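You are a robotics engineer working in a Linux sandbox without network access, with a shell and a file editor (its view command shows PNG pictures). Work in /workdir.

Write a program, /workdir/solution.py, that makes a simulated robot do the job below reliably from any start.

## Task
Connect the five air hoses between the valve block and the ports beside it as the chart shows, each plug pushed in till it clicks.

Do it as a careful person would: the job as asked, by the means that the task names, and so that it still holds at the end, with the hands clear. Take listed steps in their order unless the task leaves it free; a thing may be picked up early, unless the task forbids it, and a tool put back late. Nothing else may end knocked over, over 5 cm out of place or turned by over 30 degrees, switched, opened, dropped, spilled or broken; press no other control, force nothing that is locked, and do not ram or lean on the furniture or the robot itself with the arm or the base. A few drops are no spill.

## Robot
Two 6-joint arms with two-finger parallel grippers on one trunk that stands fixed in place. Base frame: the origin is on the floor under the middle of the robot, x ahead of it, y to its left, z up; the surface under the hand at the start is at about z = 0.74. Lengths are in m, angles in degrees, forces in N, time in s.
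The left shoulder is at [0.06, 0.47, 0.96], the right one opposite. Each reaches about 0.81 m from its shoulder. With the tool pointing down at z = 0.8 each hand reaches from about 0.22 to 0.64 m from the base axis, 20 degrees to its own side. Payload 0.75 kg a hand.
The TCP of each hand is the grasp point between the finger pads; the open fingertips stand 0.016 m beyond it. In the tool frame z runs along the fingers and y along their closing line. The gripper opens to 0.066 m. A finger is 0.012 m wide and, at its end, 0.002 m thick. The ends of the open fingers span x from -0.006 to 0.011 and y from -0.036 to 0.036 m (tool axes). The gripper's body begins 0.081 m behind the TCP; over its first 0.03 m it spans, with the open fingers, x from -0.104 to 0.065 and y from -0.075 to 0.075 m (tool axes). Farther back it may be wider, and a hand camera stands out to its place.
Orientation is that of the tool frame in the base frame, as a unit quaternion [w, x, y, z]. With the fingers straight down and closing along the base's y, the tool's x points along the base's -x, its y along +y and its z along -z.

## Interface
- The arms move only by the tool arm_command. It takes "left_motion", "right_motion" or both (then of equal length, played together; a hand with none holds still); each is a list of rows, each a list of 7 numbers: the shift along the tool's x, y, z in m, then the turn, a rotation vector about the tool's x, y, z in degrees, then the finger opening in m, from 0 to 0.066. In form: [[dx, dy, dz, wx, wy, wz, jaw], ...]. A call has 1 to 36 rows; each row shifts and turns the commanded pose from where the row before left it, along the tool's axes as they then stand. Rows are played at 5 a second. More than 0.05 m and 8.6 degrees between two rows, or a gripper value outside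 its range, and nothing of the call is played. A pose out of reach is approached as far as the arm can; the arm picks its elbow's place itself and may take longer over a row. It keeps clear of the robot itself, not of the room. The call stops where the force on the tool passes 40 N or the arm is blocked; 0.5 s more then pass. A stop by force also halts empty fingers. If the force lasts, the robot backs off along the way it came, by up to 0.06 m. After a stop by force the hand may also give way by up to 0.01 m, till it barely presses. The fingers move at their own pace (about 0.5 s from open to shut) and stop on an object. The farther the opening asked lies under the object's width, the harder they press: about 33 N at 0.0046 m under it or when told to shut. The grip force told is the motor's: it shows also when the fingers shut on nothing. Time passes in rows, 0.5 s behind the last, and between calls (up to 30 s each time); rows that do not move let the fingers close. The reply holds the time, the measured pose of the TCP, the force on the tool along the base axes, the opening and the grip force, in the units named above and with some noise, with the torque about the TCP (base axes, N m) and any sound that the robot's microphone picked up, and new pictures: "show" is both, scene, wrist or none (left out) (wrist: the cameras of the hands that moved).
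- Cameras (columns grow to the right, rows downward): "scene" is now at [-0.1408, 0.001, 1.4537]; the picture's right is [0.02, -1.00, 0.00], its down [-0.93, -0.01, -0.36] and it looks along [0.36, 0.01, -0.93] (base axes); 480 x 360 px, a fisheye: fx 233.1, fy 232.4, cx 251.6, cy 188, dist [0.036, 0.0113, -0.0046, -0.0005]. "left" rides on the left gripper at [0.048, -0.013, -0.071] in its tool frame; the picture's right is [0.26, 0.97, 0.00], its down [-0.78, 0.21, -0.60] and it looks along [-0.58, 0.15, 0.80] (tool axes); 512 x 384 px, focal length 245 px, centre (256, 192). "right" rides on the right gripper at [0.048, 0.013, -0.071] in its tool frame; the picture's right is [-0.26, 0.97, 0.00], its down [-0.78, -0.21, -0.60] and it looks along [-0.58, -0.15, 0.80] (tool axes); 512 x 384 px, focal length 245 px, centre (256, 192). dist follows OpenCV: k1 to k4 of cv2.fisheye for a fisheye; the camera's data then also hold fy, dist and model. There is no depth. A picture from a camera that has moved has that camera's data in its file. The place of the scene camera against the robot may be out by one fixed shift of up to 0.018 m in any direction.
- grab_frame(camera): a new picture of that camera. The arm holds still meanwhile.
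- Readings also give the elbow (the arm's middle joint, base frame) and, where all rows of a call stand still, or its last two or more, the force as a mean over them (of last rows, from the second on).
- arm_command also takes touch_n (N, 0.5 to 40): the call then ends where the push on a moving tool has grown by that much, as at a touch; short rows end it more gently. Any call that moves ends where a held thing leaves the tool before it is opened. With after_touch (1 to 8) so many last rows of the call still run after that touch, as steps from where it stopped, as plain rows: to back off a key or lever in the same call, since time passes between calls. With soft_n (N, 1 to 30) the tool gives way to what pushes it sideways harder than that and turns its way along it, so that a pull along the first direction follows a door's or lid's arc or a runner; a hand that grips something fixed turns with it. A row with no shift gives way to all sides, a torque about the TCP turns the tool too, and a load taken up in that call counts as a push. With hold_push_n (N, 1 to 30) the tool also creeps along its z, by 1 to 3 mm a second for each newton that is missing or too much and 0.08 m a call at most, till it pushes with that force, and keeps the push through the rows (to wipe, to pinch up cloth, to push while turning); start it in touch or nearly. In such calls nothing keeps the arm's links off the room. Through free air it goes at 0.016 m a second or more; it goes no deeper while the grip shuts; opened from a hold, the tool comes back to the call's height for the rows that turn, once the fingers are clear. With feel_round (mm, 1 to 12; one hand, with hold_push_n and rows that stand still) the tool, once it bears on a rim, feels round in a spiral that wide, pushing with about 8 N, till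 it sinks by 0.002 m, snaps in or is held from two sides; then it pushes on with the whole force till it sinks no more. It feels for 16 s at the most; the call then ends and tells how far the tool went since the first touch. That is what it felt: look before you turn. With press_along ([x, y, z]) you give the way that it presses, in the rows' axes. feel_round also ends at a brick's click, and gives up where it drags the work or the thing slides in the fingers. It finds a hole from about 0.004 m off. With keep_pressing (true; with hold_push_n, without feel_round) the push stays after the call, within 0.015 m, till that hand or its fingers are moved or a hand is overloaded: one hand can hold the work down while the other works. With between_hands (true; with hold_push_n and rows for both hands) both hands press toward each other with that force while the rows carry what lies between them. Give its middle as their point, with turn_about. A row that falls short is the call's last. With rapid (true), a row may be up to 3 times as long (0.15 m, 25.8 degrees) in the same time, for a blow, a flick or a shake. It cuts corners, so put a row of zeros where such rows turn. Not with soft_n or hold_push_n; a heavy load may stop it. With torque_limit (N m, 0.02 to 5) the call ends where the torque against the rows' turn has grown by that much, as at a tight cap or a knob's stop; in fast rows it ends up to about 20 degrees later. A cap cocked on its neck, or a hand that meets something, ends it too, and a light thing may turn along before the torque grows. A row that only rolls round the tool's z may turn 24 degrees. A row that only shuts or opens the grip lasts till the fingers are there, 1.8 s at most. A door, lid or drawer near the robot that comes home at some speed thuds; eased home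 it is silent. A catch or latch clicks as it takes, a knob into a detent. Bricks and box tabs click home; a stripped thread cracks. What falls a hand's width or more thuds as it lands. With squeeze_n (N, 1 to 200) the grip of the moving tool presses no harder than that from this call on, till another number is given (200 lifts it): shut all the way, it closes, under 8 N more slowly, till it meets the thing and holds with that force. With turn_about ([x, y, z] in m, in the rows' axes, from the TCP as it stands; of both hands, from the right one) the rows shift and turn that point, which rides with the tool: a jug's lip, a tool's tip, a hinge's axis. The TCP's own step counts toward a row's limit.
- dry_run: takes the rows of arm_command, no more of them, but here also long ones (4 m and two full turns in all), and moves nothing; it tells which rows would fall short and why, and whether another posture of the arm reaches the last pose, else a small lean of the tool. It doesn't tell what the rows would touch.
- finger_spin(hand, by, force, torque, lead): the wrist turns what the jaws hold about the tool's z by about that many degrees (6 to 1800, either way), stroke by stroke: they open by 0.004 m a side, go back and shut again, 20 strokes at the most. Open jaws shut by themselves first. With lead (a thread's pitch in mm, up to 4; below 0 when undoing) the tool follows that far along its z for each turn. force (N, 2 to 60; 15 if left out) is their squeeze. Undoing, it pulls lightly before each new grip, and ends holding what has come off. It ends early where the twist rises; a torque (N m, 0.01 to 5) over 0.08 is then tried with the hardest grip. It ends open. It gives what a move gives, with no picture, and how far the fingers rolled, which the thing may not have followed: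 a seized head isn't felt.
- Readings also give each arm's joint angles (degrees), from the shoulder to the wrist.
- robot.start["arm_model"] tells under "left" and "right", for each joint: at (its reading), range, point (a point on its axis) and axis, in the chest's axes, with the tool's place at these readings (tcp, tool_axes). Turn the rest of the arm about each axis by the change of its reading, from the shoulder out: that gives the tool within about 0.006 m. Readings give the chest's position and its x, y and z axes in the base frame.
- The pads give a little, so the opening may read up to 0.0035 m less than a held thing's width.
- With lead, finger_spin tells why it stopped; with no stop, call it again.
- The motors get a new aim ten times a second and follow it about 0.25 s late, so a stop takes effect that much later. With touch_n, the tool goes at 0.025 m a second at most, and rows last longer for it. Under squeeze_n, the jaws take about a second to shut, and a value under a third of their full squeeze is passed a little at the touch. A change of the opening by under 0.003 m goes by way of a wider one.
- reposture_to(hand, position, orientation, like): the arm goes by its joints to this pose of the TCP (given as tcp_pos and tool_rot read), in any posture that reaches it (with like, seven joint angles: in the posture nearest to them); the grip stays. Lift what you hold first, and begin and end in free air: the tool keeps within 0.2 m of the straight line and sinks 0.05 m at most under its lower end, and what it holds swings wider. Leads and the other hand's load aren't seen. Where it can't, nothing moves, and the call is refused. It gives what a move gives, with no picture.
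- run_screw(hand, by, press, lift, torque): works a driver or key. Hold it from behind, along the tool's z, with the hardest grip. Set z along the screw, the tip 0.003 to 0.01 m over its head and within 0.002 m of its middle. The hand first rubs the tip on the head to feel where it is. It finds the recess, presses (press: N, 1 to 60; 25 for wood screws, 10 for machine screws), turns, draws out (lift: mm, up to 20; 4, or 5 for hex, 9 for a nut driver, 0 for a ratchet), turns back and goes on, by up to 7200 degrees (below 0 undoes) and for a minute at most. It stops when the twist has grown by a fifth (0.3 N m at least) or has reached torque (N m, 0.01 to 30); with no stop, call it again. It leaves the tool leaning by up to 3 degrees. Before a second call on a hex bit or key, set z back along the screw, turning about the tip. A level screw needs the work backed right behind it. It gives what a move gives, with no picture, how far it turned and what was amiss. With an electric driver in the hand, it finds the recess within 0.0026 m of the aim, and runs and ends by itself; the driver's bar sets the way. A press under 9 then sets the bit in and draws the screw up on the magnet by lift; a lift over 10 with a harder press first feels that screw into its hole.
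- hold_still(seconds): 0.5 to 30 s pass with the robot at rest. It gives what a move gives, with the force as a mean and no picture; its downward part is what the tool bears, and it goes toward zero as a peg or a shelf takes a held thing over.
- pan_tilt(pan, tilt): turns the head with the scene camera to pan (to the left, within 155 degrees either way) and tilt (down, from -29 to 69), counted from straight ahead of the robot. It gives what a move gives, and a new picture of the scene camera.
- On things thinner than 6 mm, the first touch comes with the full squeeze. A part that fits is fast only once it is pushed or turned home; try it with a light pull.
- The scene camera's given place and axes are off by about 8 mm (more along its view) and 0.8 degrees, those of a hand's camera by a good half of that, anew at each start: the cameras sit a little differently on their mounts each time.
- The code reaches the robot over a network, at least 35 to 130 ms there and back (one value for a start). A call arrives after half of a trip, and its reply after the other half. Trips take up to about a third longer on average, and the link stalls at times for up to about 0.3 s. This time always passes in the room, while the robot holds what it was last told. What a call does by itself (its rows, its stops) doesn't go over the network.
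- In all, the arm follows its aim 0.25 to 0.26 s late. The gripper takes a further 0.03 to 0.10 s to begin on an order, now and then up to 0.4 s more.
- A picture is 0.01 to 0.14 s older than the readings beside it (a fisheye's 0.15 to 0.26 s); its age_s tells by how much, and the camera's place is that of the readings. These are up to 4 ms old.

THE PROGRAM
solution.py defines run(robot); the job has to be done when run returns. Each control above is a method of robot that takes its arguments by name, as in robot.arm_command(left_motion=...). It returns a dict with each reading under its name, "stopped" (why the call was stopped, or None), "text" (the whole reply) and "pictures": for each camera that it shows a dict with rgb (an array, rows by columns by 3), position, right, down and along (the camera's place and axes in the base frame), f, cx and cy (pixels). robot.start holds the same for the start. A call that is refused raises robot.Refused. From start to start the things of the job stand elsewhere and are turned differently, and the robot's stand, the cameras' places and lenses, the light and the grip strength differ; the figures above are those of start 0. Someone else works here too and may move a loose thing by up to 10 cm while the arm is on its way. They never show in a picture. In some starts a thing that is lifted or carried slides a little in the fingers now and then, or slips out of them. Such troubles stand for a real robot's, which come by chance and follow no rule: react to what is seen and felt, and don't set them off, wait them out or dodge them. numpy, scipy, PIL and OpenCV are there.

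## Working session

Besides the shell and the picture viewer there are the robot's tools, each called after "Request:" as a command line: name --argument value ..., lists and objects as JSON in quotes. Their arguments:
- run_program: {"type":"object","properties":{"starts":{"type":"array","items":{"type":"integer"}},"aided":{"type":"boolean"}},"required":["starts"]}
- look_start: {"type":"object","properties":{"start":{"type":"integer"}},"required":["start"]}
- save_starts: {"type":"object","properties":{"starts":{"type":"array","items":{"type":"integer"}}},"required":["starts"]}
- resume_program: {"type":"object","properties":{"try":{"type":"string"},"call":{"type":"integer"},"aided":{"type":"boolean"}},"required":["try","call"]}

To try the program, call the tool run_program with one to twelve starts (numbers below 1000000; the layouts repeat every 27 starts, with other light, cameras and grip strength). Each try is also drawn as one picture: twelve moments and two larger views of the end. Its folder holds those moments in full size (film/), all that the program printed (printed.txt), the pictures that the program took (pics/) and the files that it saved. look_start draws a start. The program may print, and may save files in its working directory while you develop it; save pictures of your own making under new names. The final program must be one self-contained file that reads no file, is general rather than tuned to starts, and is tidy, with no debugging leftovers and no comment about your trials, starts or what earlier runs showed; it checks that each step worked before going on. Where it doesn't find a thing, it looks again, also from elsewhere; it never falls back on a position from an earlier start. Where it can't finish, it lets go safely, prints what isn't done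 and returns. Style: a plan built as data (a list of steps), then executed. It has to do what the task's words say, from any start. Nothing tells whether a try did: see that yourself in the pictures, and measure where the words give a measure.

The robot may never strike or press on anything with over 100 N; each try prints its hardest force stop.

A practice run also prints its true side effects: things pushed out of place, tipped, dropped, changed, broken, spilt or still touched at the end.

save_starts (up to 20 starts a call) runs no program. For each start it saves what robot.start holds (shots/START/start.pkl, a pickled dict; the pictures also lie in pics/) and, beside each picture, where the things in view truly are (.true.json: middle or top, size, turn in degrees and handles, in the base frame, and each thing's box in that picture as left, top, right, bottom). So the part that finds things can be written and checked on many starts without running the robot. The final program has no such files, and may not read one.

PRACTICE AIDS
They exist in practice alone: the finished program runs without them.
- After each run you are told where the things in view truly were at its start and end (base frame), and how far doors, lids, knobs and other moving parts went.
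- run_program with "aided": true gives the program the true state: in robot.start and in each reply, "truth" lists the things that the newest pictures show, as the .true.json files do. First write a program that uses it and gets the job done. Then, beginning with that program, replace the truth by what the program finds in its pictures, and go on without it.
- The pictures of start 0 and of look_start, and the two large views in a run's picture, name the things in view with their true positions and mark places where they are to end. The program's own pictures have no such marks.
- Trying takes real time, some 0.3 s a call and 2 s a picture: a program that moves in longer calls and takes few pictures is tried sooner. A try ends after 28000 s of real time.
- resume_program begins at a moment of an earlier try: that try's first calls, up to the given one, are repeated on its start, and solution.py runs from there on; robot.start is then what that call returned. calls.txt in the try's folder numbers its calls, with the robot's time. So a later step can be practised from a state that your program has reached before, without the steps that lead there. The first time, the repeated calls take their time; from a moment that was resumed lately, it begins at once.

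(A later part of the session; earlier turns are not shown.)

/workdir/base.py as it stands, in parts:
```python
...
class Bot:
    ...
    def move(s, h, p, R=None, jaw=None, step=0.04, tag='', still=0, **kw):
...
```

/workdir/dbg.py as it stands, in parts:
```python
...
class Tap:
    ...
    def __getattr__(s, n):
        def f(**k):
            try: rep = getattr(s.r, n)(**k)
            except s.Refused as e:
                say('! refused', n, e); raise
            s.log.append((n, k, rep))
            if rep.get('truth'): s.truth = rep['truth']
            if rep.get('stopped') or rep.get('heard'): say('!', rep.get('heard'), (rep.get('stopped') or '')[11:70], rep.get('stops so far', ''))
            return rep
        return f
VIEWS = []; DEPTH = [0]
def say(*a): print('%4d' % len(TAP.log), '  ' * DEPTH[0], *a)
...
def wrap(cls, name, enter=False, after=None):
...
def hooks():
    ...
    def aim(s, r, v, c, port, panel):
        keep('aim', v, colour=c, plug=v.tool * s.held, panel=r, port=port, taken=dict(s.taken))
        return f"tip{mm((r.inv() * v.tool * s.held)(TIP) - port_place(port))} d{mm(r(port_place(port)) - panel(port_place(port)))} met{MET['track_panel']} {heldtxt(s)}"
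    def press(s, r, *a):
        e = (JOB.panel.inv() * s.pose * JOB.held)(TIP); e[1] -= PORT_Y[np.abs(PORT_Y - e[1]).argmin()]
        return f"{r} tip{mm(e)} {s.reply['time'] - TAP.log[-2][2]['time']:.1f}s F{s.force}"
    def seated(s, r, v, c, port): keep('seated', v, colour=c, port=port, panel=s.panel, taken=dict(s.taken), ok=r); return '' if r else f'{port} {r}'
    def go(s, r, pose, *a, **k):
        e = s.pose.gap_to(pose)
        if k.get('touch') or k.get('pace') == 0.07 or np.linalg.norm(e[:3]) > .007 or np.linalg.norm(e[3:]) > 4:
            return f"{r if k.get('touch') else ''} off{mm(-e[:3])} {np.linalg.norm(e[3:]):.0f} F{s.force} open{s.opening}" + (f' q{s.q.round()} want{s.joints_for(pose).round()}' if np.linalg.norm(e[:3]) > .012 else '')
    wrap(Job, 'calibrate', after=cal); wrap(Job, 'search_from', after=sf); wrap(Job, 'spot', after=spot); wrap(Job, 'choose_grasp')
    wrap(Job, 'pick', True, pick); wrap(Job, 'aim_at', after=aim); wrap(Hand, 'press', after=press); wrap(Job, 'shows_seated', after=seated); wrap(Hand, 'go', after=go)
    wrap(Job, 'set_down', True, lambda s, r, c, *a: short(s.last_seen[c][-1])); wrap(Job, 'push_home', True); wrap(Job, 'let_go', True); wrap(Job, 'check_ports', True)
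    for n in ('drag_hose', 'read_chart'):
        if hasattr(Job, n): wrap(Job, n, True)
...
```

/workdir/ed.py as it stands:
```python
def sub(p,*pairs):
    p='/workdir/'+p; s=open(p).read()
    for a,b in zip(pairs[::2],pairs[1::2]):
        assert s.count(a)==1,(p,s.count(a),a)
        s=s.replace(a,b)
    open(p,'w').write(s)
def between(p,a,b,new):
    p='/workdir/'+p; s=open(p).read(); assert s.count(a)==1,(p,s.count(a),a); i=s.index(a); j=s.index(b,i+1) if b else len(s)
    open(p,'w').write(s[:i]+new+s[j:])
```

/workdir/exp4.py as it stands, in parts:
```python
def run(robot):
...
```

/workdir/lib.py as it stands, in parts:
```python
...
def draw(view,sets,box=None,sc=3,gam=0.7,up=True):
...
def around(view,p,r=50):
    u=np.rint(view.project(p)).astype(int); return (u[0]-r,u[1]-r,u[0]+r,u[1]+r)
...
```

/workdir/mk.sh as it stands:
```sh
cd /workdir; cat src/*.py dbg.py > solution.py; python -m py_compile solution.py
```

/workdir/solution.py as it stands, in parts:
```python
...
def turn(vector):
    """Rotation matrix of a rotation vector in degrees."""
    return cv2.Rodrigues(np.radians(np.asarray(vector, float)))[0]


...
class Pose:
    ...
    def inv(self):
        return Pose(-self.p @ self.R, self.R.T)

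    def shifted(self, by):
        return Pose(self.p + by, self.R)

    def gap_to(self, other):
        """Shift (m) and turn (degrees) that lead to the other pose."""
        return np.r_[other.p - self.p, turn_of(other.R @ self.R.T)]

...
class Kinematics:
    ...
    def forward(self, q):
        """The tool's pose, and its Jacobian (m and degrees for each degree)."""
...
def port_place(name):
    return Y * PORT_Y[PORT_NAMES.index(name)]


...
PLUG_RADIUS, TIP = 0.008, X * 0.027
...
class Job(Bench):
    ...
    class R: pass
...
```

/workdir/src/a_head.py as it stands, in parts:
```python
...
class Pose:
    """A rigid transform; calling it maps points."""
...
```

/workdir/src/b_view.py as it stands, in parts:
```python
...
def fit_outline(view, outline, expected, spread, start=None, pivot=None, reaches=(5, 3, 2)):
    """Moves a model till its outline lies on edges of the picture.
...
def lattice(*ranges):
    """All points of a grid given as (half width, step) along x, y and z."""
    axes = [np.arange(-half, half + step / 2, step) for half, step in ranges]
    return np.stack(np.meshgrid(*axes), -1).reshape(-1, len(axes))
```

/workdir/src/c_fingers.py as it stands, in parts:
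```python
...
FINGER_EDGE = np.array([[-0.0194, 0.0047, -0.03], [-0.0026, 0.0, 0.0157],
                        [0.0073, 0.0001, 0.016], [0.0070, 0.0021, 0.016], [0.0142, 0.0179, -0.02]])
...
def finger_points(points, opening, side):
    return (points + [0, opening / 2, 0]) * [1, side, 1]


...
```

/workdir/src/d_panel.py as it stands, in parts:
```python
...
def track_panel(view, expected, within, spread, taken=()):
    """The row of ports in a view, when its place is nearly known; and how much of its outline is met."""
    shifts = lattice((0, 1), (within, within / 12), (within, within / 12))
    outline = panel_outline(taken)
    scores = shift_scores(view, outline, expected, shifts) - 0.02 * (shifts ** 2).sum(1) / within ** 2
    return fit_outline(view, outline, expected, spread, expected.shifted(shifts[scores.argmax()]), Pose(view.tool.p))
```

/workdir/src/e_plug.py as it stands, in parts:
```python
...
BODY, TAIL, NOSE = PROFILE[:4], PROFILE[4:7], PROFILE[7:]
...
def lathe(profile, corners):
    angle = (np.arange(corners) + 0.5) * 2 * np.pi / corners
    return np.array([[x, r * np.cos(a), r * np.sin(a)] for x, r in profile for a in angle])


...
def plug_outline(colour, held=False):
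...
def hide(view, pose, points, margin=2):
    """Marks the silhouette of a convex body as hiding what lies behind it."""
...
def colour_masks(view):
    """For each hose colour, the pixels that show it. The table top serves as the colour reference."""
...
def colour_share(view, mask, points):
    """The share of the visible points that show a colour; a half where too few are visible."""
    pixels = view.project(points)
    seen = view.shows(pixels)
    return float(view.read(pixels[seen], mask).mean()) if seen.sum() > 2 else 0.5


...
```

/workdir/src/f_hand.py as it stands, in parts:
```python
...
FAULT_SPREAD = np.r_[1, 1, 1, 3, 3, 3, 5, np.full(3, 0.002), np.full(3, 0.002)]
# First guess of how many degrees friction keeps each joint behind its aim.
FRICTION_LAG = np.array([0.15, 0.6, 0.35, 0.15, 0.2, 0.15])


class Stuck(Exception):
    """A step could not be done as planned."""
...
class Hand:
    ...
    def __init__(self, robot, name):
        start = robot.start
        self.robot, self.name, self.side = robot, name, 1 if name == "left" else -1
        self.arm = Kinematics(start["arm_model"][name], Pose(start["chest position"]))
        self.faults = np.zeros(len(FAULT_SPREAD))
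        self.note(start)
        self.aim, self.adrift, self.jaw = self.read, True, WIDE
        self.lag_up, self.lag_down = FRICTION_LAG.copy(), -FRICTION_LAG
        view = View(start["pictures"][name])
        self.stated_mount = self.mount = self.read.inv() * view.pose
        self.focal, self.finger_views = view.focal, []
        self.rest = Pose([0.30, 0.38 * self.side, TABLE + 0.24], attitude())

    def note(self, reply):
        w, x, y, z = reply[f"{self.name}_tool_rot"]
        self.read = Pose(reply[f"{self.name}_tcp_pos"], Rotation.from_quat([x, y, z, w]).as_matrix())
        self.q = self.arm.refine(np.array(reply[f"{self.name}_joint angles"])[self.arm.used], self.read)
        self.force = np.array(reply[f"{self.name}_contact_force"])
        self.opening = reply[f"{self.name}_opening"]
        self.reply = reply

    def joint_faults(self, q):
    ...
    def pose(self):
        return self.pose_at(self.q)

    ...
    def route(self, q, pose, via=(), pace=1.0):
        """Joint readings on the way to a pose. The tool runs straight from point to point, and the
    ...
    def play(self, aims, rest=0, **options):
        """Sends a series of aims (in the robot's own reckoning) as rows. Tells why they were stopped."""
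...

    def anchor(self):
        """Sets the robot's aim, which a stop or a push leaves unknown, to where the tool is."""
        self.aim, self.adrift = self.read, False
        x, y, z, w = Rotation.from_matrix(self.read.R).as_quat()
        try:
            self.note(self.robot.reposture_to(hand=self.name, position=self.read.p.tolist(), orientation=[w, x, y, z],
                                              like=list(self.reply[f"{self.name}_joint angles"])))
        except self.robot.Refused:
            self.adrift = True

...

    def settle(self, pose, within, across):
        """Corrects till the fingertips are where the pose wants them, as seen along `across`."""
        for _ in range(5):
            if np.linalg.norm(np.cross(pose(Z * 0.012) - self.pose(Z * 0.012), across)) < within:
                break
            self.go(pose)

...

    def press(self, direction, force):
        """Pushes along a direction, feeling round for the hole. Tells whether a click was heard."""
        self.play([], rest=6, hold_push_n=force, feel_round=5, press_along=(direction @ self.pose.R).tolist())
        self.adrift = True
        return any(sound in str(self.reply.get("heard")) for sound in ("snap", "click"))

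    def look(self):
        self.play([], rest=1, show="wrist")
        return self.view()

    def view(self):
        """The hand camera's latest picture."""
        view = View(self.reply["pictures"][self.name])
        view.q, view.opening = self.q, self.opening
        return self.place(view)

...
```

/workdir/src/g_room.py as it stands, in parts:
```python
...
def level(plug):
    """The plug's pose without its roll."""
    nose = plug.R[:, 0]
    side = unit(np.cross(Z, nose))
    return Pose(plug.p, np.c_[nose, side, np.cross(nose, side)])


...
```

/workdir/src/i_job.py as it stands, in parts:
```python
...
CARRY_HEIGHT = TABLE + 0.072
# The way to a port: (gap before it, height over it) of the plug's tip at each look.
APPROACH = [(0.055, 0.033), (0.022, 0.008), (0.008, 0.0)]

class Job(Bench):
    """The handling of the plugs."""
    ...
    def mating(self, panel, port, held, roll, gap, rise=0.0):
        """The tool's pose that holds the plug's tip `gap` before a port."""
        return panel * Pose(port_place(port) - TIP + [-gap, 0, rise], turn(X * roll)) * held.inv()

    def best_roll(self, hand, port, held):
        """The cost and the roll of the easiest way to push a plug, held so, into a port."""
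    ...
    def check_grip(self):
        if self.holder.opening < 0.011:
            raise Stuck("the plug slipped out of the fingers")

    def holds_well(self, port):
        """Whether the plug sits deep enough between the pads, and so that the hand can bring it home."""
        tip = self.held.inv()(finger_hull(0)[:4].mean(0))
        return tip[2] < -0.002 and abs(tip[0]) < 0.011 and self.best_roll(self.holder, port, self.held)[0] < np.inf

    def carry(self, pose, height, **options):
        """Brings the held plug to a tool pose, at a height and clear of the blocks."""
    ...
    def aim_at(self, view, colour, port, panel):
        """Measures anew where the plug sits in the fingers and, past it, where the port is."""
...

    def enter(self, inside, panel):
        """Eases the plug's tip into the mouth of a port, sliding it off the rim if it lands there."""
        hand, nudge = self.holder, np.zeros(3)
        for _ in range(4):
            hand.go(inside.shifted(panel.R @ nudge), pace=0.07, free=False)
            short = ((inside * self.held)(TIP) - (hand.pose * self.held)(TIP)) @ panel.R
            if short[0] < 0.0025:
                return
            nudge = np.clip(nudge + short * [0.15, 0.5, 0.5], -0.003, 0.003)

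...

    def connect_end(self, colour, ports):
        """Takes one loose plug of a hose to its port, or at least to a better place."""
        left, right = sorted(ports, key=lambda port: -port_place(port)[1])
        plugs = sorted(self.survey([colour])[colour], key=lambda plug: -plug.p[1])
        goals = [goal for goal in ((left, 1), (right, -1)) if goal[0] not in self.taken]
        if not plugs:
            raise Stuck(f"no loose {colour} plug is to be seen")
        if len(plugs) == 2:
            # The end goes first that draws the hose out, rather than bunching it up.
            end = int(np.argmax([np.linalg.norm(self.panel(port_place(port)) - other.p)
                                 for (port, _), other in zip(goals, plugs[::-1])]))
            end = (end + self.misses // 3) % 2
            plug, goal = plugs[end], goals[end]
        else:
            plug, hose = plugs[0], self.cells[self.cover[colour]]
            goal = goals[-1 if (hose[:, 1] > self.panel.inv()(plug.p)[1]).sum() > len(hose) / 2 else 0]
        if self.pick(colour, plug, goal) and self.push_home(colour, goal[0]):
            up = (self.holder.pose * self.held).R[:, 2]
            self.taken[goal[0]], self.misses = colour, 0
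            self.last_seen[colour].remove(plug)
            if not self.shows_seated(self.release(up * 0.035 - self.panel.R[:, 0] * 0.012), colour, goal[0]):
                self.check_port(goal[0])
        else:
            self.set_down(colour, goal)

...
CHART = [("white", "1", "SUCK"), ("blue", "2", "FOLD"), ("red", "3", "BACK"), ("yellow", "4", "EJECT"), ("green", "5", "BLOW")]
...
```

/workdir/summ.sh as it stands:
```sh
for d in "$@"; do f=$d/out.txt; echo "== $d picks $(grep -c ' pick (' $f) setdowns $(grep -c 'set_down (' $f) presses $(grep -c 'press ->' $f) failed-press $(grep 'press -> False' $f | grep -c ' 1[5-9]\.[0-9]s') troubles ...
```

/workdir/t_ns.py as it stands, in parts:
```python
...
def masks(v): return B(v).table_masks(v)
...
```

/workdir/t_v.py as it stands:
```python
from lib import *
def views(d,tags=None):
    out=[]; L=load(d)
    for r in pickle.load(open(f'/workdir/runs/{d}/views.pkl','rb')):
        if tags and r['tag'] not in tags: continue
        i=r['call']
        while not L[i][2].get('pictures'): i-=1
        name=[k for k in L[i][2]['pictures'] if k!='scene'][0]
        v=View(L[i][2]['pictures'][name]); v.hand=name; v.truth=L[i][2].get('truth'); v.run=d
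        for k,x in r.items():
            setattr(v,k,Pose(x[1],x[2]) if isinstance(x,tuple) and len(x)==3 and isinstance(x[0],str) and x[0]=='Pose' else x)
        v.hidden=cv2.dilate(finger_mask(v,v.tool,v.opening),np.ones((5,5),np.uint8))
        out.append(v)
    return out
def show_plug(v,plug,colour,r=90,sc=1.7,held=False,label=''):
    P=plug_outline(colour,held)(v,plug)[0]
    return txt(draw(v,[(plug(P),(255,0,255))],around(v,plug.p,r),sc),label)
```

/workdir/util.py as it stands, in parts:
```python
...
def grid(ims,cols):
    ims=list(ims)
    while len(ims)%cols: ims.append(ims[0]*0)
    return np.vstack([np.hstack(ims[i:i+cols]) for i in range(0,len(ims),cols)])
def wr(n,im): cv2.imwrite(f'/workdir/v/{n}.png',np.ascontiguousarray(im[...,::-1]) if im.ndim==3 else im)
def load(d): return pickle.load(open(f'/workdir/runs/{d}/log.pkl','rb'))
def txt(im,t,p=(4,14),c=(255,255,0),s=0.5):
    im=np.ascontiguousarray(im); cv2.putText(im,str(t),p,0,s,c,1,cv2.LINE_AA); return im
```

```bash
cd /workdir && cp -r src src_014b && cat > e1.py <<'EOF'
from ed import *
sub('src/f_hand.py',
'''# First guess of how many degrees friction keeps each joint behind its aim.
FRICTION_LAG = np.array([0.15, 0.6, 0.35, 0.15, 0.2, 0.15])
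''','''# Degrees by which the joints trail their aims: by friction alone, and for each metre that the hand is held out.
FRICTION_LAG = np.array([0.14, 0, 0.1, 0.14, 0.14, 0.14])
LOADED_FRICTION_LAG, SAG = np.array([0, 1.55, 1.1, 0, 0, 0]), np.array([0, 2.4, 1.2, 0, 0, 0])
# N m for each degree that a joint is kept from its aim.
STIFFNESS = np.array([1.3, 4.6, 3.9, 1.3, 2.5, 0.3])
''',
'''        self.lag_up, self.lag_down = FRICTION_LAG.copy(), -FRICTION_LAG
''','''        self.drag, self.trim, self.push = np.zeros(6), np.zeros(6), np.zeros(3)
''',
'''        self.opening = reply[f"{self.name}_opening"]
''','''        self.opening = reply[f"{self.name}_opening"]
        self.clicked = any(sound in str(reply.get("heard")) for sound in ("snap", "click"))
''')
between('src/f_hand.py','    def anchor(self):','    def settle(','''    def aim_for(self, q):
        """The aim that brings the joints to q, against weight and friction, and gives the wanted push."""
        levers = np.degrees(self.arm.forward(q)[1][:3])
        friction = self.drag * (FRICTION_LAG + LOADED_FRICTION_LAG * np.abs(levers[2]))
        return self.arm.forward(q + SAG * levers[2] + friction + self.trim + self.push @ levers / STIFFNESS)[0]

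    def anchor(self):
        """Sets the robot's aim, which a stop leaves unknown, so that the tool stays where it is."""
        self.drag, self.push = np.zeros(6), np.zeros(3)
        self.aim, self.adrift = self.aim_for(self.q), False
        x, y, z, w = Rotation.from_matrix(self.aim.R).as_quat()
        try:
            self.note(self.robot.reposture_to(hand=self.name, position=self.aim.p.tolist(), orientation=[w, x, y, z],
                                              like=list(self.reply[f"{self.name}_joint angles"])))
        except self.robot.Refused:
            self.aim, self.adrift = self.read, True

    def go(self, pose, via=(), jaw=None, pace=1.0, rest=1, touch=None, push=0.0, free=True, look=False):
        """Moves to a pose and ends there with a push. Moves that end in `free` air trim the aim.

        With `look` it returns the camera's view; with `touch`, whether that force ended the move."""
        if self.adrift:
            self.anchor()
        path, aims = self.route(self.q, pose, via, pace), []
        self.jaw = self.jaw if jaw is None else float(jaw)
        for left, before, q in zip(range(len(path) - 1, 0, -1), path, path[1:]):
            self.drag = np.clip(self.drag + (q - before) / 0.08, -1, 1)
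            self.trim *= np.exp(-np.abs(q - before) / 12)
            self.push += (push - self.push) / left
            aims.append(self.aim_for(q))
        if touch:
            return bool(self.play(aims, rest, touch_n=touch))
        stopped = self.play(aims, rest + look, show="wrist" if look else "none")
        if stopped:
            raise Stuck(f"the {self.name} arm was {stopped}")
        if free:
            self.trim = np.clip(self.trim + 0.6 * np.clip(path[-1] - self.q, -0.4, 0.4), -0.7, 0.7)
        return self.view() if look else None

''')
between('src/f_hand.py','    def press(self','    def look(','')
between('src/i_job.py','    def enter(self','    def connect_end(','''    def tip_at(self, panel, port):
        """Where the held plug's tip is, from the mouth of a port."""
        return (panel.inv() * self.holder.pose * self.held)(TIP) - port_place(port)

    def feed(self, panel, port, roll):
        """Feeds the held plug into a port in short steps. Tells whether it clicked.

        Where it makes no way, the push grows and the tip feels round."""
        hand, inward, stalls = self.holder, panel.R[:, 0], 0
        for _ in range(30):
            tip = self.tip_at(panel, port)
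            depth = tip[0] + 0.003
            if tip[0] < -0.002 and np.hypot(*tip[1:]) > 0.0012:
                depth = min(depth, -0.003)
            push = min(2.0 * stalls, 22 if tip[0] > 0.003 else 5)
            nudge = turn(X * 140 * stalls) @ Z * min(0.0005 * stalls, 0.001 if tip[0] > 0.003 else 0.002)
            hand.go(self.mating(panel, port, self.held, roll, -depth).shifted(panel.R @ nudge),
                    push=inward * push, free=depth < -0.001)
            if hand.clicked:
                hand.go(self.mating(panel, port, self.held, roll, -0.015), push=inward * (push + 4), free=False)
                return True
            stalls += tip[0] > -0.002 and self.tip_at(panel, port)[0] < tip[0] + 0.0012
            if stalls > (13 if tip[0] > 0.003 else 7):
                break
        return False

    def push_home(self, colour, port):
        """Brings the held plug to a port and pushes it in. Tells whether it clicked; if not, it is still held."""
        hand, panel = self.holder, self.panel
        roll = self.best_roll(hand, port, self.held)[1]

        def before(gap, rise=0.0):
            return self.mating(panel, port, self.held, roll, gap, rise)

        panel = self.aim_at(self.carry(before(*APPROACH[0]), CARRY_HEIGHT, look=True), colour, port, panel)
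        for _ in range(4):
            for gap, rise in APPROACH[1:]:
                if not self.holds_well(port):
                    return False
                panel = self.aim_at(hand.go(before(gap, rise), pace=0.3, look=True), colour, port, panel)
            clicked = self.feed(panel, port, roll)
            hand.go(before(-self.tip_at(panel, port)[0]), free=False)
            if clicked:
                return True
            for pull in (0, 3, 6, 9, 12):
                if self.tip_at(panel, port)[0] > -0.003:
                    hand.go(before(0.006 - self.tip_at(panel, port)[0]), push=panel.R[:, 0] * -pull, free=False)
            self.check_grip()
            panel = self.aim_at(hand.go(before(0.012), pace=0.2, look=True), colour, port, panel)
        return False

''')
sub('src/i_job.py','(0.022, 0.008), (0.008, 0.0)]','(0.025, 0.008), (0.012, 0.001)]')
sub('dbg.py',"wrap(Hand, 'press', after=press); ","wrap(Job, 'feed', after=feed); ",
"    def press(s, r, *a):\n","    def feed(s, r, panel, port, roll):\n        t = ' '.join(FEED); FEED.clear(); FP.clear(); return f'{r} {t}'\n    f0 = Job.feed\n    def f1(s, *a):\n        FP[:] = a[:2]; return f0(s, *a)\n    Job.feed = f1\n    def press(s, r, *a):\n",
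"        e = s.pose.gap_to(pose)\n","        e = s.pose.gap_to(pose)\n        if FP:\n            FEED.append('%.1f,%.1f,%.1f' % tuple(JOB.tip_at(*FP) * 1000) + ('P%.0f' % np.linalg.norm(s.push) if s.push.any() else '') + '*' * s.clicked); return\n",
"VIEWS = []; ","VIEWS = []; FEED = []; FP = []; ",
"if rep.get('stopped') or rep.get('heard'):","if rep.get('stopped') or rep.get('heard') not in (None, 'snap'):")
between('dbg.py',"    def press(s, r, *a):","    def seated(","")
EOF
python e1.py && sh mk.sh && cat >> solution.py <<'EOF'
CHART[:] = [CHART[0], CHART[1], CHART[3]]
_bp = build_plan
def build_plan(): return _bp()[:7]
EOF
python -m py_compile solution.py; grep -n "heard" runs/014_start8/out.txt | head -2; python - <<'EOF'
import pickle
L=pickle.load(open('/workdir/runs/014_start8/log.pkl','rb'))
print({str(r.get('heard')) for n,k,r in L})
EOF
```

```text
{'None', 'snap'}
```

Request:
run_program --starts '[3,4]' --aided true

```text
start 3: the program ran to its end; ended at 519 s after 249 calls; force stops 0; side effects: none; picture: runs/018_start3/film.png
truly, at the start (base frame, m): blue air hose middle [0.478, -0.03, 0.743]; blue hose plug middle [0.462, 0.203, 0.748], turned -176.0 degrees; blue hose plug middle [0.494, -0.262, 0.748], turned -176.0 degrees; white air hose middle [0.414, -0.007, 0.743]; white hose plug middle [0.419, 0.226, 0.748], turned 179.0 degrees; white hose plug middle [0.409, -0.24, 0.748], turned 179.0 degrees; red air hose middle [0.337, 0.046, 0.744]; red hose plug middle [0.339, 0.279, 0.748], turned -180.0 degrees; red hose plug middle [0.339, -0.186, 0.748], turned -172.0 degrees; green air hose middle [0.34, -0.059, 0.743]; green hose plug middle [0.308, 0.17, 0.748], turned -175.0 degrees; green hose plug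 middle [0.364, -0.289, 0.748], turned -179.0 degrees; yellow air hose middle [0.287, 0.02, 0.743]; yellow hose plug middle [0.294, 0.253, 0.748], turned 178.0 degrees; yellow hose plug middle [0.28, -0.213, 0.748], turned 178.0 degrees; air line chart middle [0.713, 0.069, 0.923], turned -100.0 degrees
truly, at the end (base frame, m): blue air hose middle [0.388, 0.133, 0.76]; blue hose plug middle [0.499, 0.245, 0.785], turned 90.0 degrees; blue hose plug middle [0.499, 0.025, 0.785], turned -90.0 degrees; white air hose middle [0.396, -0.061, 0.759]; white hose plug middle [0.499, 0.07, 0.784], turned 90.0 degrees; red air hose middle [0.332, 0.051, 0.744]; red hose plug middle [0.338, 0.284, 0.748], turned 172.0 degrees; red hose plug middle [0.353, -0.18, 0.748], turned -172.0 degrees; green air hose middle [0.34, -0.059, 0.743]; green hose plug middle [0.308, 0.17, 0.748], turned -176.0 degrees; green hose plug middle [0.364, -0.29, 0.748], turned 179.0 degrees; yellow air hose middle [0.393, -0.194, 0.763]; yellow hose plug middle [0.499, -0.065, 0.785], turned 90.0 degrees; red-banded pack middle [0.307, -0.574, 0.765], turned 0.0 degrees; blue-banded pack middle [0.392, -0.574, 0.765], turned 0.0 degrees; yellow-banded pack middle [0.477, -0.574, 0.765], turned 0.0 degrees

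start 4: the program ran to its end; ended at 612 s after 261 calls; force stops 0; side effects: none; picture: runs/018_start4/film.png
truly, at the start (base frame, m): blue air hose middle [0.469, 0.085, 0.743]; blue hose plug middle [0.473, 0.318, 0.748], turned 179.0 degrees; blue hose plug middle [0.465, -0.148, 0.748], turned 179.0 degrees; white air hose middle [0.433, -0.165, 0.743]; white hose plug middle [0.455, 0.067, 0.748], turned 178.0 degrees; white hose plug middle [0.401, -0.396, 0.748], turned 172.0 degrees; red air hose middle [0.431, 0.0, 0.744]; red hose plug middle [0.423, 0.233, 0.748], turned -179.0 degrees; red hose plug middle [0.466, -0.228, 0.748], turned -159.0 degrees; green air hose middle [0.354, 0.042, 0.743]; green hose plug middle [0.326, 0.274, 0.748], turned -173.0 degrees; green hose plug middle [0.383, -0.189, 0.748], turned -173.0 degrees; yellow air hose middle [0.278, 0.062, 0.743]; yellow hose plug middle [0.281, 0.295, 0.748], turned 179.0 degrees; yellow hose plug middle [0.276, -0.171, 0.748], turned 179.0 degrees
truly, at the end (base frame, m): blue air hose middle [0.391, 0.138, 0.757]; blue hose plug middle [0.499, 0.245, 0.785], turned 90.0 degrees; blue hose plug middle [0.499, 0.025, 0.784], turned -90.0 degrees; white air hose middle [0.396, -0.064, 0.762]; white hose plug middle [0.499, 0.07, 0.785], turned 90.0 degrees; white hose plug middle [0.499, -0.195, 0.785], turned -90.0 degrees; red air hose middle [0.37, 0.0, 0.744]; red hose plug middle [0.425, 0.226, 0.748], turned 162.0 degrees; red hose plug middle [0.35, -0.23, 0.748], turned -178.0 degrees; green air hose middle [0.349, 0.042, 0.743]; green hose plug middle [0.325, 0.273, 0.748], turned 180.0 degrees; green hose plug middle [0.383, -0.189, 0.748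], turned -173.0 degrees; yellow air hose middle [0.394, -0.189, 0.765]; yellow hose plug middle [0.499, -0.065, 0.785], turned 89.0 degrees; yellow hose plug middle [0.499, -0.325, 0.785], turned -90.0 degrees; red-banded pack middle [0.307, -0.574, 0.765], turned 0.0 degrees
```

```bash
cd /workdir; for s in 3 4; do grep -E "feed|push_home \(|trouble|real" runs/018_start$s/out.txt | sed 's/  */ /g'; done; grep -c "go ->  off" runs/018_start*/out.txt
```

```text
 68 push_home (white SUCK)
 84 feed -> True -9.1,0.4,0.2 -6.2,-1.7,0.2 -2.6,-0.9,-0.4 -0.6,0.8,0.7 0.3,0.8,0.4 2.7,0.3,0.9P2 6.1,0.4,1.1P2 7.2,0.5,0.9P2 7.8,0.6,0.8P4 8.9,0.5,0.6P6 11.2,0.6,1.0P8 12.6,0.6,1.1P8* 12.7,0.6,1.1P12
 95 push_home (white 1)
 112 feed -> True -8.8,0.1,0.3 -5.8,-0.8,0.6 -2.3,0.5,-0.8 -0.8,-1.0,-0.0 -0.5,-1.6,-0.1 -0.4,-1.6,-0.2P2 -0.1,-1.4,-0.0P4 3.2,-0.5,1.0P5 7.3,-0.6,1.1P6 8.5,-0.9,1.1P6 8.9,-0.9,1.0P8 10.6,-0.9,1.2P10 11.9,-0.9,0.8P10* 12.8,-0.8,0.6P14
 124 push_home (blue FOLD)
 140 feed -> True -8.6,-0.7,-1.1 -5.9,0.2,0.0 -1.8,0.7,0.8 1.2,-0.3,0.9 3.5,-0.7,0.3 5.3,-0.5,0.1 6.9,-0.4,0.2 7.9,-0.4,0.2 8.4,-0.9,0.1P2 9.5,-0.8,0.1P4 11.5,-0.8,0.2P6 13.4,-0.7,0.4P6* 13.9,-0.7,0.2P10
 151 push_home (blue 2)
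 167 feed -> True -9.6,-1.0,0.4 -7.2,0.3,-0.1 -4.7,-0.0,0.1 -1.0,0.1,-1.7 -1.3,-0.9,-1.2 -0.7,-1.4,-1.1P2 -0.4,-1.5,-0.5P4 3.4,-0.8,0.8P5 6.9,-0.8,0.8P6 8.4,-1.1,0.6P6 10.8,-0.8,0.8P6 12.8,-1.0,0.6P6* 13.0,-1.0,0.5P10
 178 push_home (yellow EJECT)
 196 feed -> True -9.6,-0.3,-1.1 -7.1,0.3,0.5 -4.6,0.2,-0.2 -2.2,0.5,0.1 1.1,-0.2,0.5 3.5,0.3,0.7 5.0,0.9,1.0 7.0,0.6,1.0 7.3,0.6,1.0 8.2,0.7,0.8P2 9.4,0.7,0.8P4 9.8,0.5,0.8P6 12.1,0.4,0.8P8 14.0,0.6,0.8P8* 14.1,0.6,0.6P12
 208 push_home (yellow 4)
 226 feed -> False -11.1,0.2,-0.5 -7.7,-1.0,0.5 -4.9,-0.7,-0.7 -2.5,-0.4,-1.6 -3.6,-1.4,-1.3 -2.9,-0.5,1.1 -1.2,-1.1,-1.4 -1.3,0.1,-2.4 -1.4,0.4,-2.4P2 -1.4,0.4,-2.4P4 -1.4,0.1,-1.9P5 -1.2,0.1,-2.1P5 -1.3,0.1,-2.0P5 -1.4,-0.8,-3.8P5 -1.2,-0.7,-3.1P5
 245 feed -> True -9.3,-0.8,0.4 -6.9,0.3,-0.4 -3.8,0.0,-0.5 -1.8,-0.2,-0.3 -1.5,0.6,0.3 -0.3,0.6,0.9P2 2.2,0.4,1.4P2 2.7,0.5,1.4P2 5.4,0.3,1.6P4 6.6,0.4,1.5P4 7.3,0.2,1.7P6 9.0,0.1,1.9P8 10.7,0.5,1.7P8* 12.1,0.3,1.7P12
real 496 cpu 63
 87 push_home (white 1)
 104 feed -> True -10.4,-0.7,0.0 -6.5,-0.5,0.5 -4.9,-0.9,-0.5 -1.9,-0.5,-0.4 -1.1,-0.9,-2.3 -1.0,-0.9,-2.4P2 -1.1,0.5,-1.1P4 -1.0,0.4,-0.9P5 -0.9,0.2,-1.1P5 -0.8,0.2,-1.1P5 4.8,-0.5,1.1P5 9.4,-0.9,0.8P12 13.3,-0.9,0.9P12* 13.5,-1.2,0.6P16
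 114 push_home (white SUCK)
 129 feed -> True -10.7,-0.7,0.9 -7.4,0.6,0.2 -3.6,0.2,-0.1 -0.5,1.7,0.4 -0.1,1.3,0.1 0.4,1.1,0.2P2 4.9,0.2,0.9P4 7.6,0.3,0.9P4 8.0,0.4,0.8P4 8.4,0.3,0.8P6 11.9,0.4,1.1P8* 13.0,0.2,0.8P12
 142 push_home (blue FOLD)
 161 feed -> True -8.5,-0.5,-0.2 -5.2,0.3,-0.4 -3.4,-0.5,-0.6 -0.2,-0.6,0.3 2.7,-0.5,0.8 5.8,-0.2,0.9 7.1,-0.2,0.6 7.6,-0.2,0.2 8.1,-0.2,0.1P2 8.8,-0.6,0.1P4 9.0,-0.5,0.0P6 9.2,-0.7,-0.1P8 10.5,-0.6,0.2P10 11.5,-0.6,0.2P10 13.2,-0.7,-0.3P12* 13.3,-0.7,-0.4P16
 184 push_home (blue 2)
 202 feed -> True -7.7,-0.2,0.2 -5.4,-0.5,1.1 -1.9,-1.1,0.7 -0.1,-0.5,0.1 0.3,-1.1,0.1 2.4,-0.7,0.6P2 6.0,-0.9,0.7P2 7.3,-1.0,0.5P2 7.7,-0.9,0.4P2 7.7,-0.8,0.5P4 8.5,-1.2,0.6P6 10.6,-1.2,0.2P8 12.7,-1.3,0.1P8* 13.0,-1.6,0.0P12
 213 push_home (yellow EJECT)
 227 feed -> True -9.4,-0.3,-0.9 -6.5,0.1,0.2 -3.3,0.3,-0.7 -0.9,0.5,0.1 0.1,0.4,0.3 4.3,0.5,0.7P2 7.4,0.7,0.8P2 8.3,0.8,0.5P2 10.5,0.5,0.7P4 12.5,0.5,0.6P4* 12.6,0.6,0.5P8
 239 push_home (yellow 4)
 257 feed -> True -7.9,0.3,1.2 -4.6,-0.0,0.4 -1.7,1.0,0.5 0.6,0.2,0.5 2.2,-0.0,0.8 3.7,0.0,0.6 4.8,0.5,0.6 7.0,0.4,0.4P2 8.4,0.3,0.3P2 8.5,0.2,0.3P2 8.7,0.2,0.4P4 8.7,0.5,0.2P6 11.8,0.2,0.3P8 13.8,0.3,0.3P8* 13.8,0.3,0.3P12
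real 587 cpu 72
runs/018_start3/out.txt:0
runs/018_start4/out.txt:0
```

```bash
cd /workdir && cat > t_seat.py <<'EOF'
from t_v import *
def gap(v,colour,port,panel0,taken):
    panel,pm=track_panel(v,panel0,0.005,[0.002]*3+[0.5]*3,[*taken,port])
    ex=panel*Pose(port_place(port)-X*BODY[-1,0])
    plug,met=fit_outline(v,plug_outline(colour),ex,[0.003,0.001,0.001,12,2,2],reaches=(7,4,2))
    return (ex.inv()*plug).p,met,pm,plug
if __name__=='__main__':
  for d in sys.argv[1:]:
    out={0:[],1:[]}
    for v in views(d,['seated']):
        e,met,pm,plug=gap(v,v.colour,v.port,v.panel,v.taken)
        T=[t for t in v.truth or [] if t['name']==v.colour+' hose plug']
        t=min(T,key=lambda t:np.linalg.norm(t['centre']-plug.p)) if T else None
        tr=((t['centre'][0]-0.499+.025)%.05-.025)*1000 if t and np.linalg.norm(t['centre']-plug.p)<.03 else np.nan
        out[int(v.opening>.05)].append(f'{v.port[:2]}{v.colour[0]}:{e[0]*1000:.1f}/{tr:.0f}({met:.1f})')
    print(d,'near',*out[0]); print('   far',*out[1])
EOF
python t_seat.py 014_start1 014_start2 014_start5 014_start6 014_start8 018_start3
```

```text
014_start1 near SUw:0.4/0(0.6) 1w:1.8/0(0.5) 2b:0.4/0(0.7) FOb:0.6/0(0.6) BAr:-1.2/0(0.5) 3r:0.6/0(0.7) EJy:0.5/0(0.6) 4y:0.6/-1(0.3) BLg:0.8/0(0.7) 5g:0.4/0(0.4)
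   far FOb:0.1/0(0.6) BAr:-0.5/0(0.5) 1w:0.5/-1(0.5) 2b:0.1/0(0.6) 3r:0.1/0(0.6) 4y:-0.8/-1(0.5) 5g:0.0/0(0.7) SUw:-0.3/0(0.7) BLg:0.4/0(0.8) EJy:-0.1/0(0.7)
014_start2 near SUw:0.7/0(0.6) 1w:-1.1/-1(0.6) FOb:0.5/0(0.7) BAr:-0.9/-1(0.7) 3r:1.3/0(0.6) EJy:-0.2/0(0.6) 4y:0.5/0(0.6) BLg:-0.0/0(0.7) 5g:0.5/0(0.7) 2b:-1.3/-1(0.8)
   far FOb:0.1/0(0.7) BAr:-0.3/-1(0.7) 1w:-0.7/-1(0.6) 3r:0.6/0(0.7) 4y:0.8/0(0.6) 5g:0.2/0(0.7) SUw:-2.6/-3(0.6) BLg:0.7/0(0.7) EJy:-0.1/0(0.7)
014_start5 near 1w:-0.9/0(0.6) SUw:0.2/0(0.7) FOb:0.2/0(0.7) 2b:0.7/0(0.7) BAr:0.1/0(0.7) 3r:1.0/0(0.7) EJy:-0.4/0(0.7) 4y:0.6/0(0.7) BLg:0.4/0(0.7) 5g:0.9/0(0.7)
   far FOb:0.1/0(0.7) BAr:-0.4/0(0.8) 1w:-0.4/0(0.7) 2b:0.7/0(0.7) 3r:0.6/0(0.7) 4y:0.6/0(0.7) 5g:0.9/0(0.7) SUw:-0.5/0(0.7) BLg:0.7/0(0.6) EJy:0.4/0(0.7)
014_start6 near 1w:0.0/0(0.8) SUw:1.6/0(0.6) FOb:-1.0/0(0.7) 2b:0.3/0(0.8) BAr:-0.9/0(0.7) 3r:0.3/0(0.7) EJy:-0.9/-1(0.6) 4y:0.1/0(0.7) BLg:0.5/0(0.7) 5g:1.2/0(0.6)
   far FOb:-0.8/0(0.7) BAr:-0.4/0(0.8) 1w:1.3/0(0.6) 2b:1.2/0(0.7) 3r:0.2/-1(0.7) 4y:-0.1/0(0.6) 5g:0.2/0(0.7) SUw:-0.1/0(0.6) BLg:0.2/0(0.7) EJy:-0.9/-1(0.7)
014_start8 near 1w:-0.8/-2(0.7) SUw:0.6/0(0.7) FOb:-0.9/-1(0.7) 2b:-0.0/0(0.7) 3r:0.8/0(0.5) BAr:0.3/0(0.6) EJy:0.7/0(0.6) 4y:1.1/0(0.6) BLg:0.9/0(0.7) 5g:1.3/0(0.6)
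   far
018_start3 near SUw:0.3/0(0.7) 1w:-0.3/0(0.8) FOb:-0.3/0(0.6) 2b:-0.1/0(0.8) EJy:-0.1/0(0.7) 4y:1.2/0(0.6)
   far
```

```bash
cd /workdir && sh summ.sh runs/014_start[1256]; cat t_ns.py; python - <<'EOF'
import json,glob,numpy as np
for s in range(27):
    T=[]
    for f in glob.glob(f'/workdir/shots/{s}/pics/*scene*.true.json')+glob.glob(f'/workdir/shots/{s}/*scene*.true.json'):
        T=json.load(open(f))
    if isinstance(T,dict): T=T.get('things',list(T.values())[0])
    if s==0: print(T[0].keys(), {t['name'] for t in T})
EOF
```

```text
== runs/014_start1 picks 26 setdowns 6 presses 15 failed-press 3 troubles 13 real 1233 cpu 149
      1  a plug may still lie close before the blocks
      2  something beside the blue plug is in the fingers' way
      2  the blue plug is no longer where it was seen
      1  the green plug is no longer where it was seen
      3  the left arm was stopped in row (left hand): the force on the tool passed it
      1  the left arm was stopped in row (left hand): the force on the tool passed its
      1  the left arm was stopped in row (left hand): the held thing left the tool; th
      1  the plug slipped out of the fingers
      1  the right arm was stopped in row (right hand): the held thing left the tool; 
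== runs/014_start2 picks 28 setdowns 8 presses 15 failed-press 4 troubles 11 real 1494 cpu 159
      1  the blue hose is not connected
      9  the blue plug is no longer where it was seen
      1  the right arm was stopped in row (right hand): the arm was blocked; the comm
== runs/014_start5 picks 14 setdowns 3 presses 15 failed-press 5 troubles 2 real 849 cpu 84
      1  the plug slipped out of the fingers
      1  the right arm was stopped in row (right hand): the held thing left the tool; 
== runs/014_start6 picks 13 setdowns 3 presses 12 failed-press 1 troubles 0 real 817 cpu 84
from t_v import *
import lib
class B(Bench):
    def __init__(s,v): s.panel=v.panel; s.taken=v.taken
def masks(v): return B(v).table_masks(v)
if __name__=='__main__':
    ims=[]
    for d in sys.argv[1:]:
      for v in views(d,('nospot',)):
        m=masks(v)[v.colour]; got=[]
        f0=lib.fit_outline
        def f(*a,**k):
            r=f0(*a,**k); got.append(r); return r
        lib.fit_outline=f
        r=find_plugs(v,m,v.colour,Pose([*v.plug.p[:2],v.panel.p[2]-.037]),(.07,.07)); lib.fit_outline=f0
        print(d,v.call,v.colour,[round(q,2) for q,_ in r],[(round(m_,2),round(hose_share(v,m,p),1),round(body_share(v,m,p),1)) for p,m_ in got])
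        best=max(got,key=lambda g:g[1])[0] if got else v.plug
        im=draw(v,[(best(plug_outline(v.colour)(v,best)[0]),(255,0,255))],around(v,v.plug.p,80),1.3)
        ims.append(txt(im,f'{d[-2:]} {v.call} {v.colour}'))
    wr('a',grid(ims,5))
dict_keys(['name', 'centre', 'corners', 'top_z', 'box']) {'yellow air hose', 'blue air hose', 'yellow hose plug', 'white hose plug', 'green air hose', 'red hose plug', 'blue hose plug', 'green hose plug', 'white air hose', 'red air hose'}
```

```bash
cd /workdir && python - <<'EOF'
import json,glob,numpy as np,cv2
from util import grid,wr,txt
C={'white':(255,255,255),'blue':(60,110,255),'red':(255,50,50),'yellow':(255,230,0),'green':(0,220,80)}
ims=[]
for s in range(27):
    T=[]
    for f in glob.glob(f'/workdir/shots/{s}/**/*.true.json',recursive=True):
        t=json.load(open(f)); T+= t if isinstance(t,list) else t.get('things',list(t.values())[0])
    im=np.full((130,320,3),70,np.uint8); P=lambda p:(int(16*(150-p[1]*360)),int(16*(5+(0.58-p[0])*360)))
    for c in C:
        ps=[]
        for t in T:
            if t['name']==c+' hose plug' and not any(np.allclose(t['centre'],p,atol=.002) for p in ps): ps.append(t['centre'])
        if len(ps)==2: cv2.line(im,P(ps[0]),P(ps[1]),C[c],1,cv2.LINE_AA,4)
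        for p in ps: cv2.circle(im,P(p),48,C[c],-1,cv2.LINE_AA,4)
    ch=[t for t in T if 'chart' in t['name']]
    fx=0.511+(0.05 if ch and ch[0]['centre'][0]>.74 else 0)
    cv2.line(im,P((fx,.265)),P((fx,-.345)),(0,0,0),2,cv2.LINE_AA,4); im[-1]=0; im[:,-1]=0
    ims.append(txt(im,s))
wr('a',grid(ims,4))
EOF
```

```text
(no output)
```

View /workdir/v/a.png

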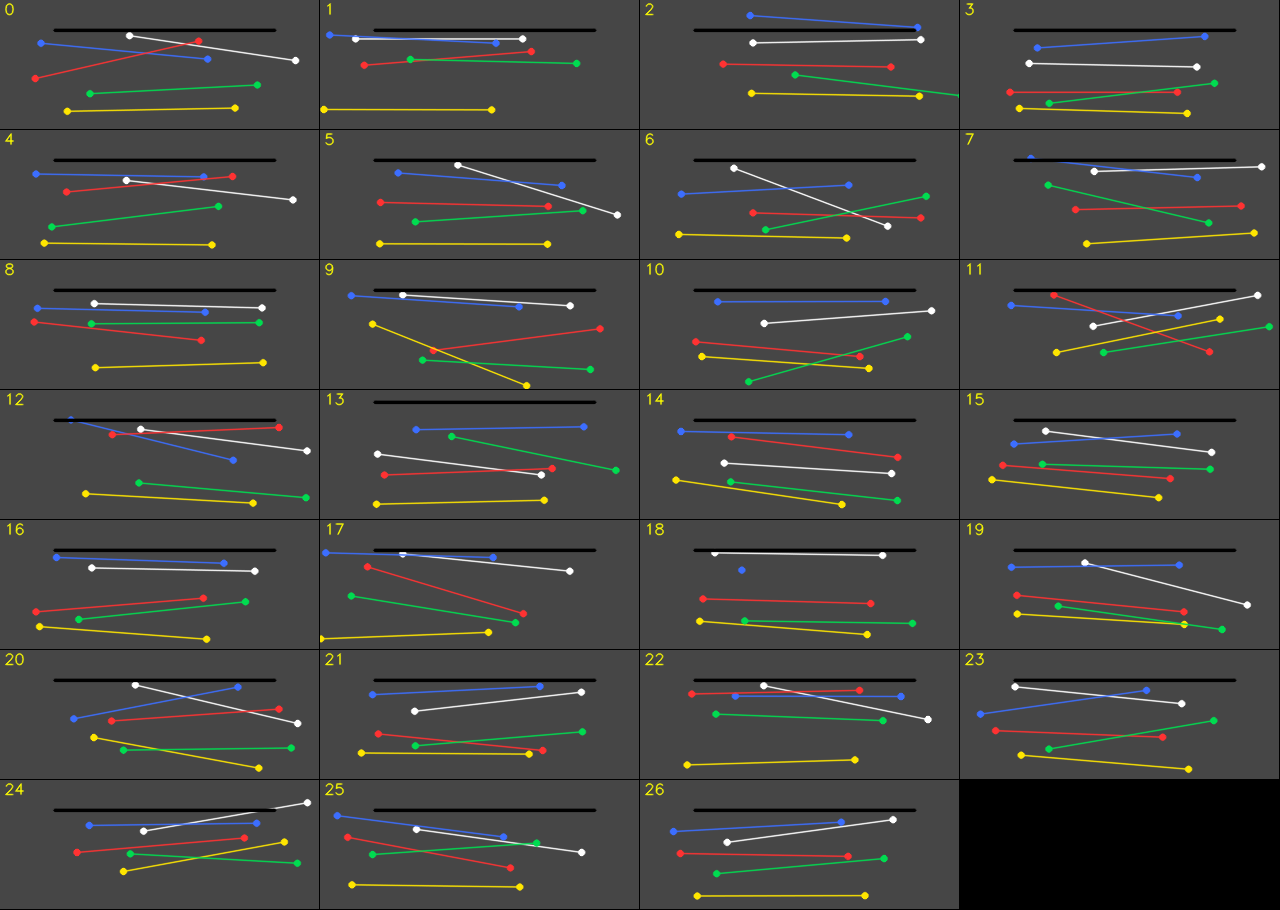

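View /workdir/runs/017_start8/sheet.png

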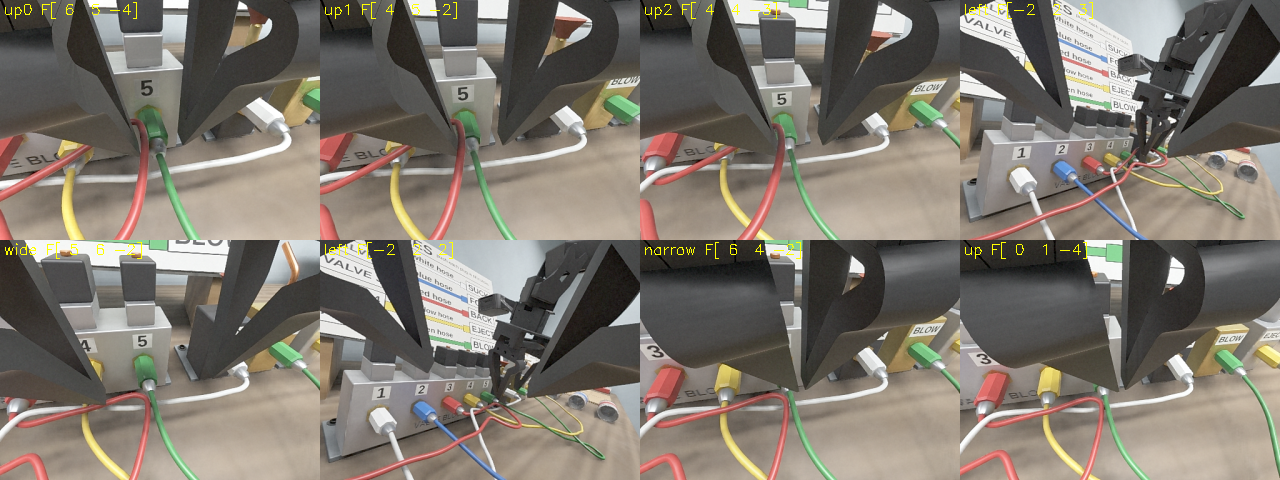

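```bash
cd /workdir && cat > t_crowd.py <<'EOF'
from t_ns import *
R=[]
for d in sorted(glob.glob('runs/014_*')+glob.glob('runs/018_*')):
    V=views(d[5:],('spot','held'))
    for v,n in zip(V,V[1:]+[None]):
        if v.tag!='spot': continue
        m=masks(v); P=level(v.plug)(lattice((0.01,0.002),(0.015,0.001),(0,1))-Z*0.003)
        sh={c:colour_share(v,m[c],P) for c in m if c!=v.colour}; c=max(sh,key=sh.get)
        R.append((sum(sh.values()),c,v,P))
R.sort(key=lambda r:-r[0]); print(len(R),[round(r[0],2) for r in R[:50]])
wr('a',grid([txt(draw(v,[(P[[0,10,-1,-11]],(255,0,255))],around(v,v.plug.p,60),1.6),f'{v.run[-2:]} {v.call} {v.colour[0]} {c[0]}{s:.2f}') for s,c,v,P in R[:24]],6))
EOF
python t_crowd.py
```

```text
120 [0.38, 0.18, 0.18, 0.17, 0.17, 0.16, 0.16, 0.13, 0.12, 0.12, 0.11, 0.1, 0.1, 0.09, 0.09, 0.09, 0.08, 0.08, 0.08, 0.08, 0.07, 0.06, 0.06, 0.06, 0.05, 0.05, 0.05, 0.04, 0.04, 0.04, 0.04, 0.04, 0.04, 0.03, 0.03, 0.03, 0.02, 0.02, 0.02, 0.02, 0.02, 0.02, 0.02, 0.02, 0.02, 0.02, 0.02, 0.02, 0.02, 0.02]
```

View /workdir/v/a.png

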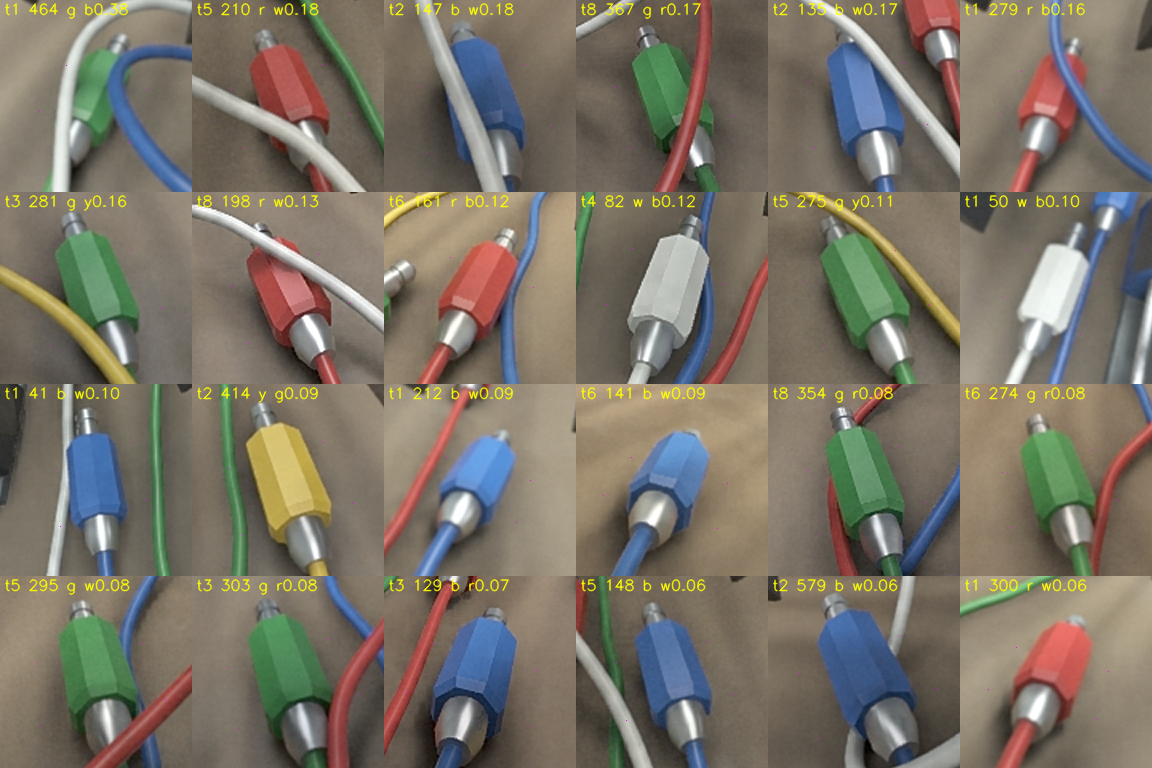

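```bash
cd /workdir && cat > t_trap.py <<'EOF'
from t_v import *
R=[]
for d in sorted(glob.glob('runs/014_*')+glob.glob('runs/018_*')):
    last=-9
    for v in views(d[5:],('aim','held')):
        if v.tag=='aim' and v.call>last+2: continue
        if v.tag=='held': last=v.call
        m=colour_masks(v); v.hidden=np.zeros_like(v.hidden)
        hide(v,v.plug,lathe(BODY[1:3]+[[.006,0],[0,0]],8),1)
        for side in (1,-1): hide(v,v.tool,finger_points(FINGER_EDGE,v.opening,side),1)
        reg=cv2.erode(v.hidden,np.ones((7,7),np.uint8))>0
        bright=v.rgb.max(2)>70
        sh={c:cv2.erode(m[c]*bright,np.ones((5,5),np.uint8))[reg].sum() for c in m if c!=v.colour}; c=max(sh,key=sh.get)
        R.append((sh[c],c,v))
R.sort(key=lambda r:-r[0]); print(len(R),[int(r[0]) for r in R[:40]])
wr('a',grid([txt(draw(v,[],around(v,v.plug.p,110),.9),f'{v.run[-2:]} {v.call} {v.tag} {c[0]}{s:.0f}') for s,c,v in R[:18]],6))
EOF
python t_trap.py
```

```text
255 [116, 92, 86, 54, 44, 40, 40, 38, 36, 36, 35, 34, 34, 28, 26, 24, 23, 23, 23, 22, 21, 20, 19, 18, 17, 16, 16, 16, 16, 15, 15, 14, 13, 12, 11, 11, 10, 9, 8, 8]
```

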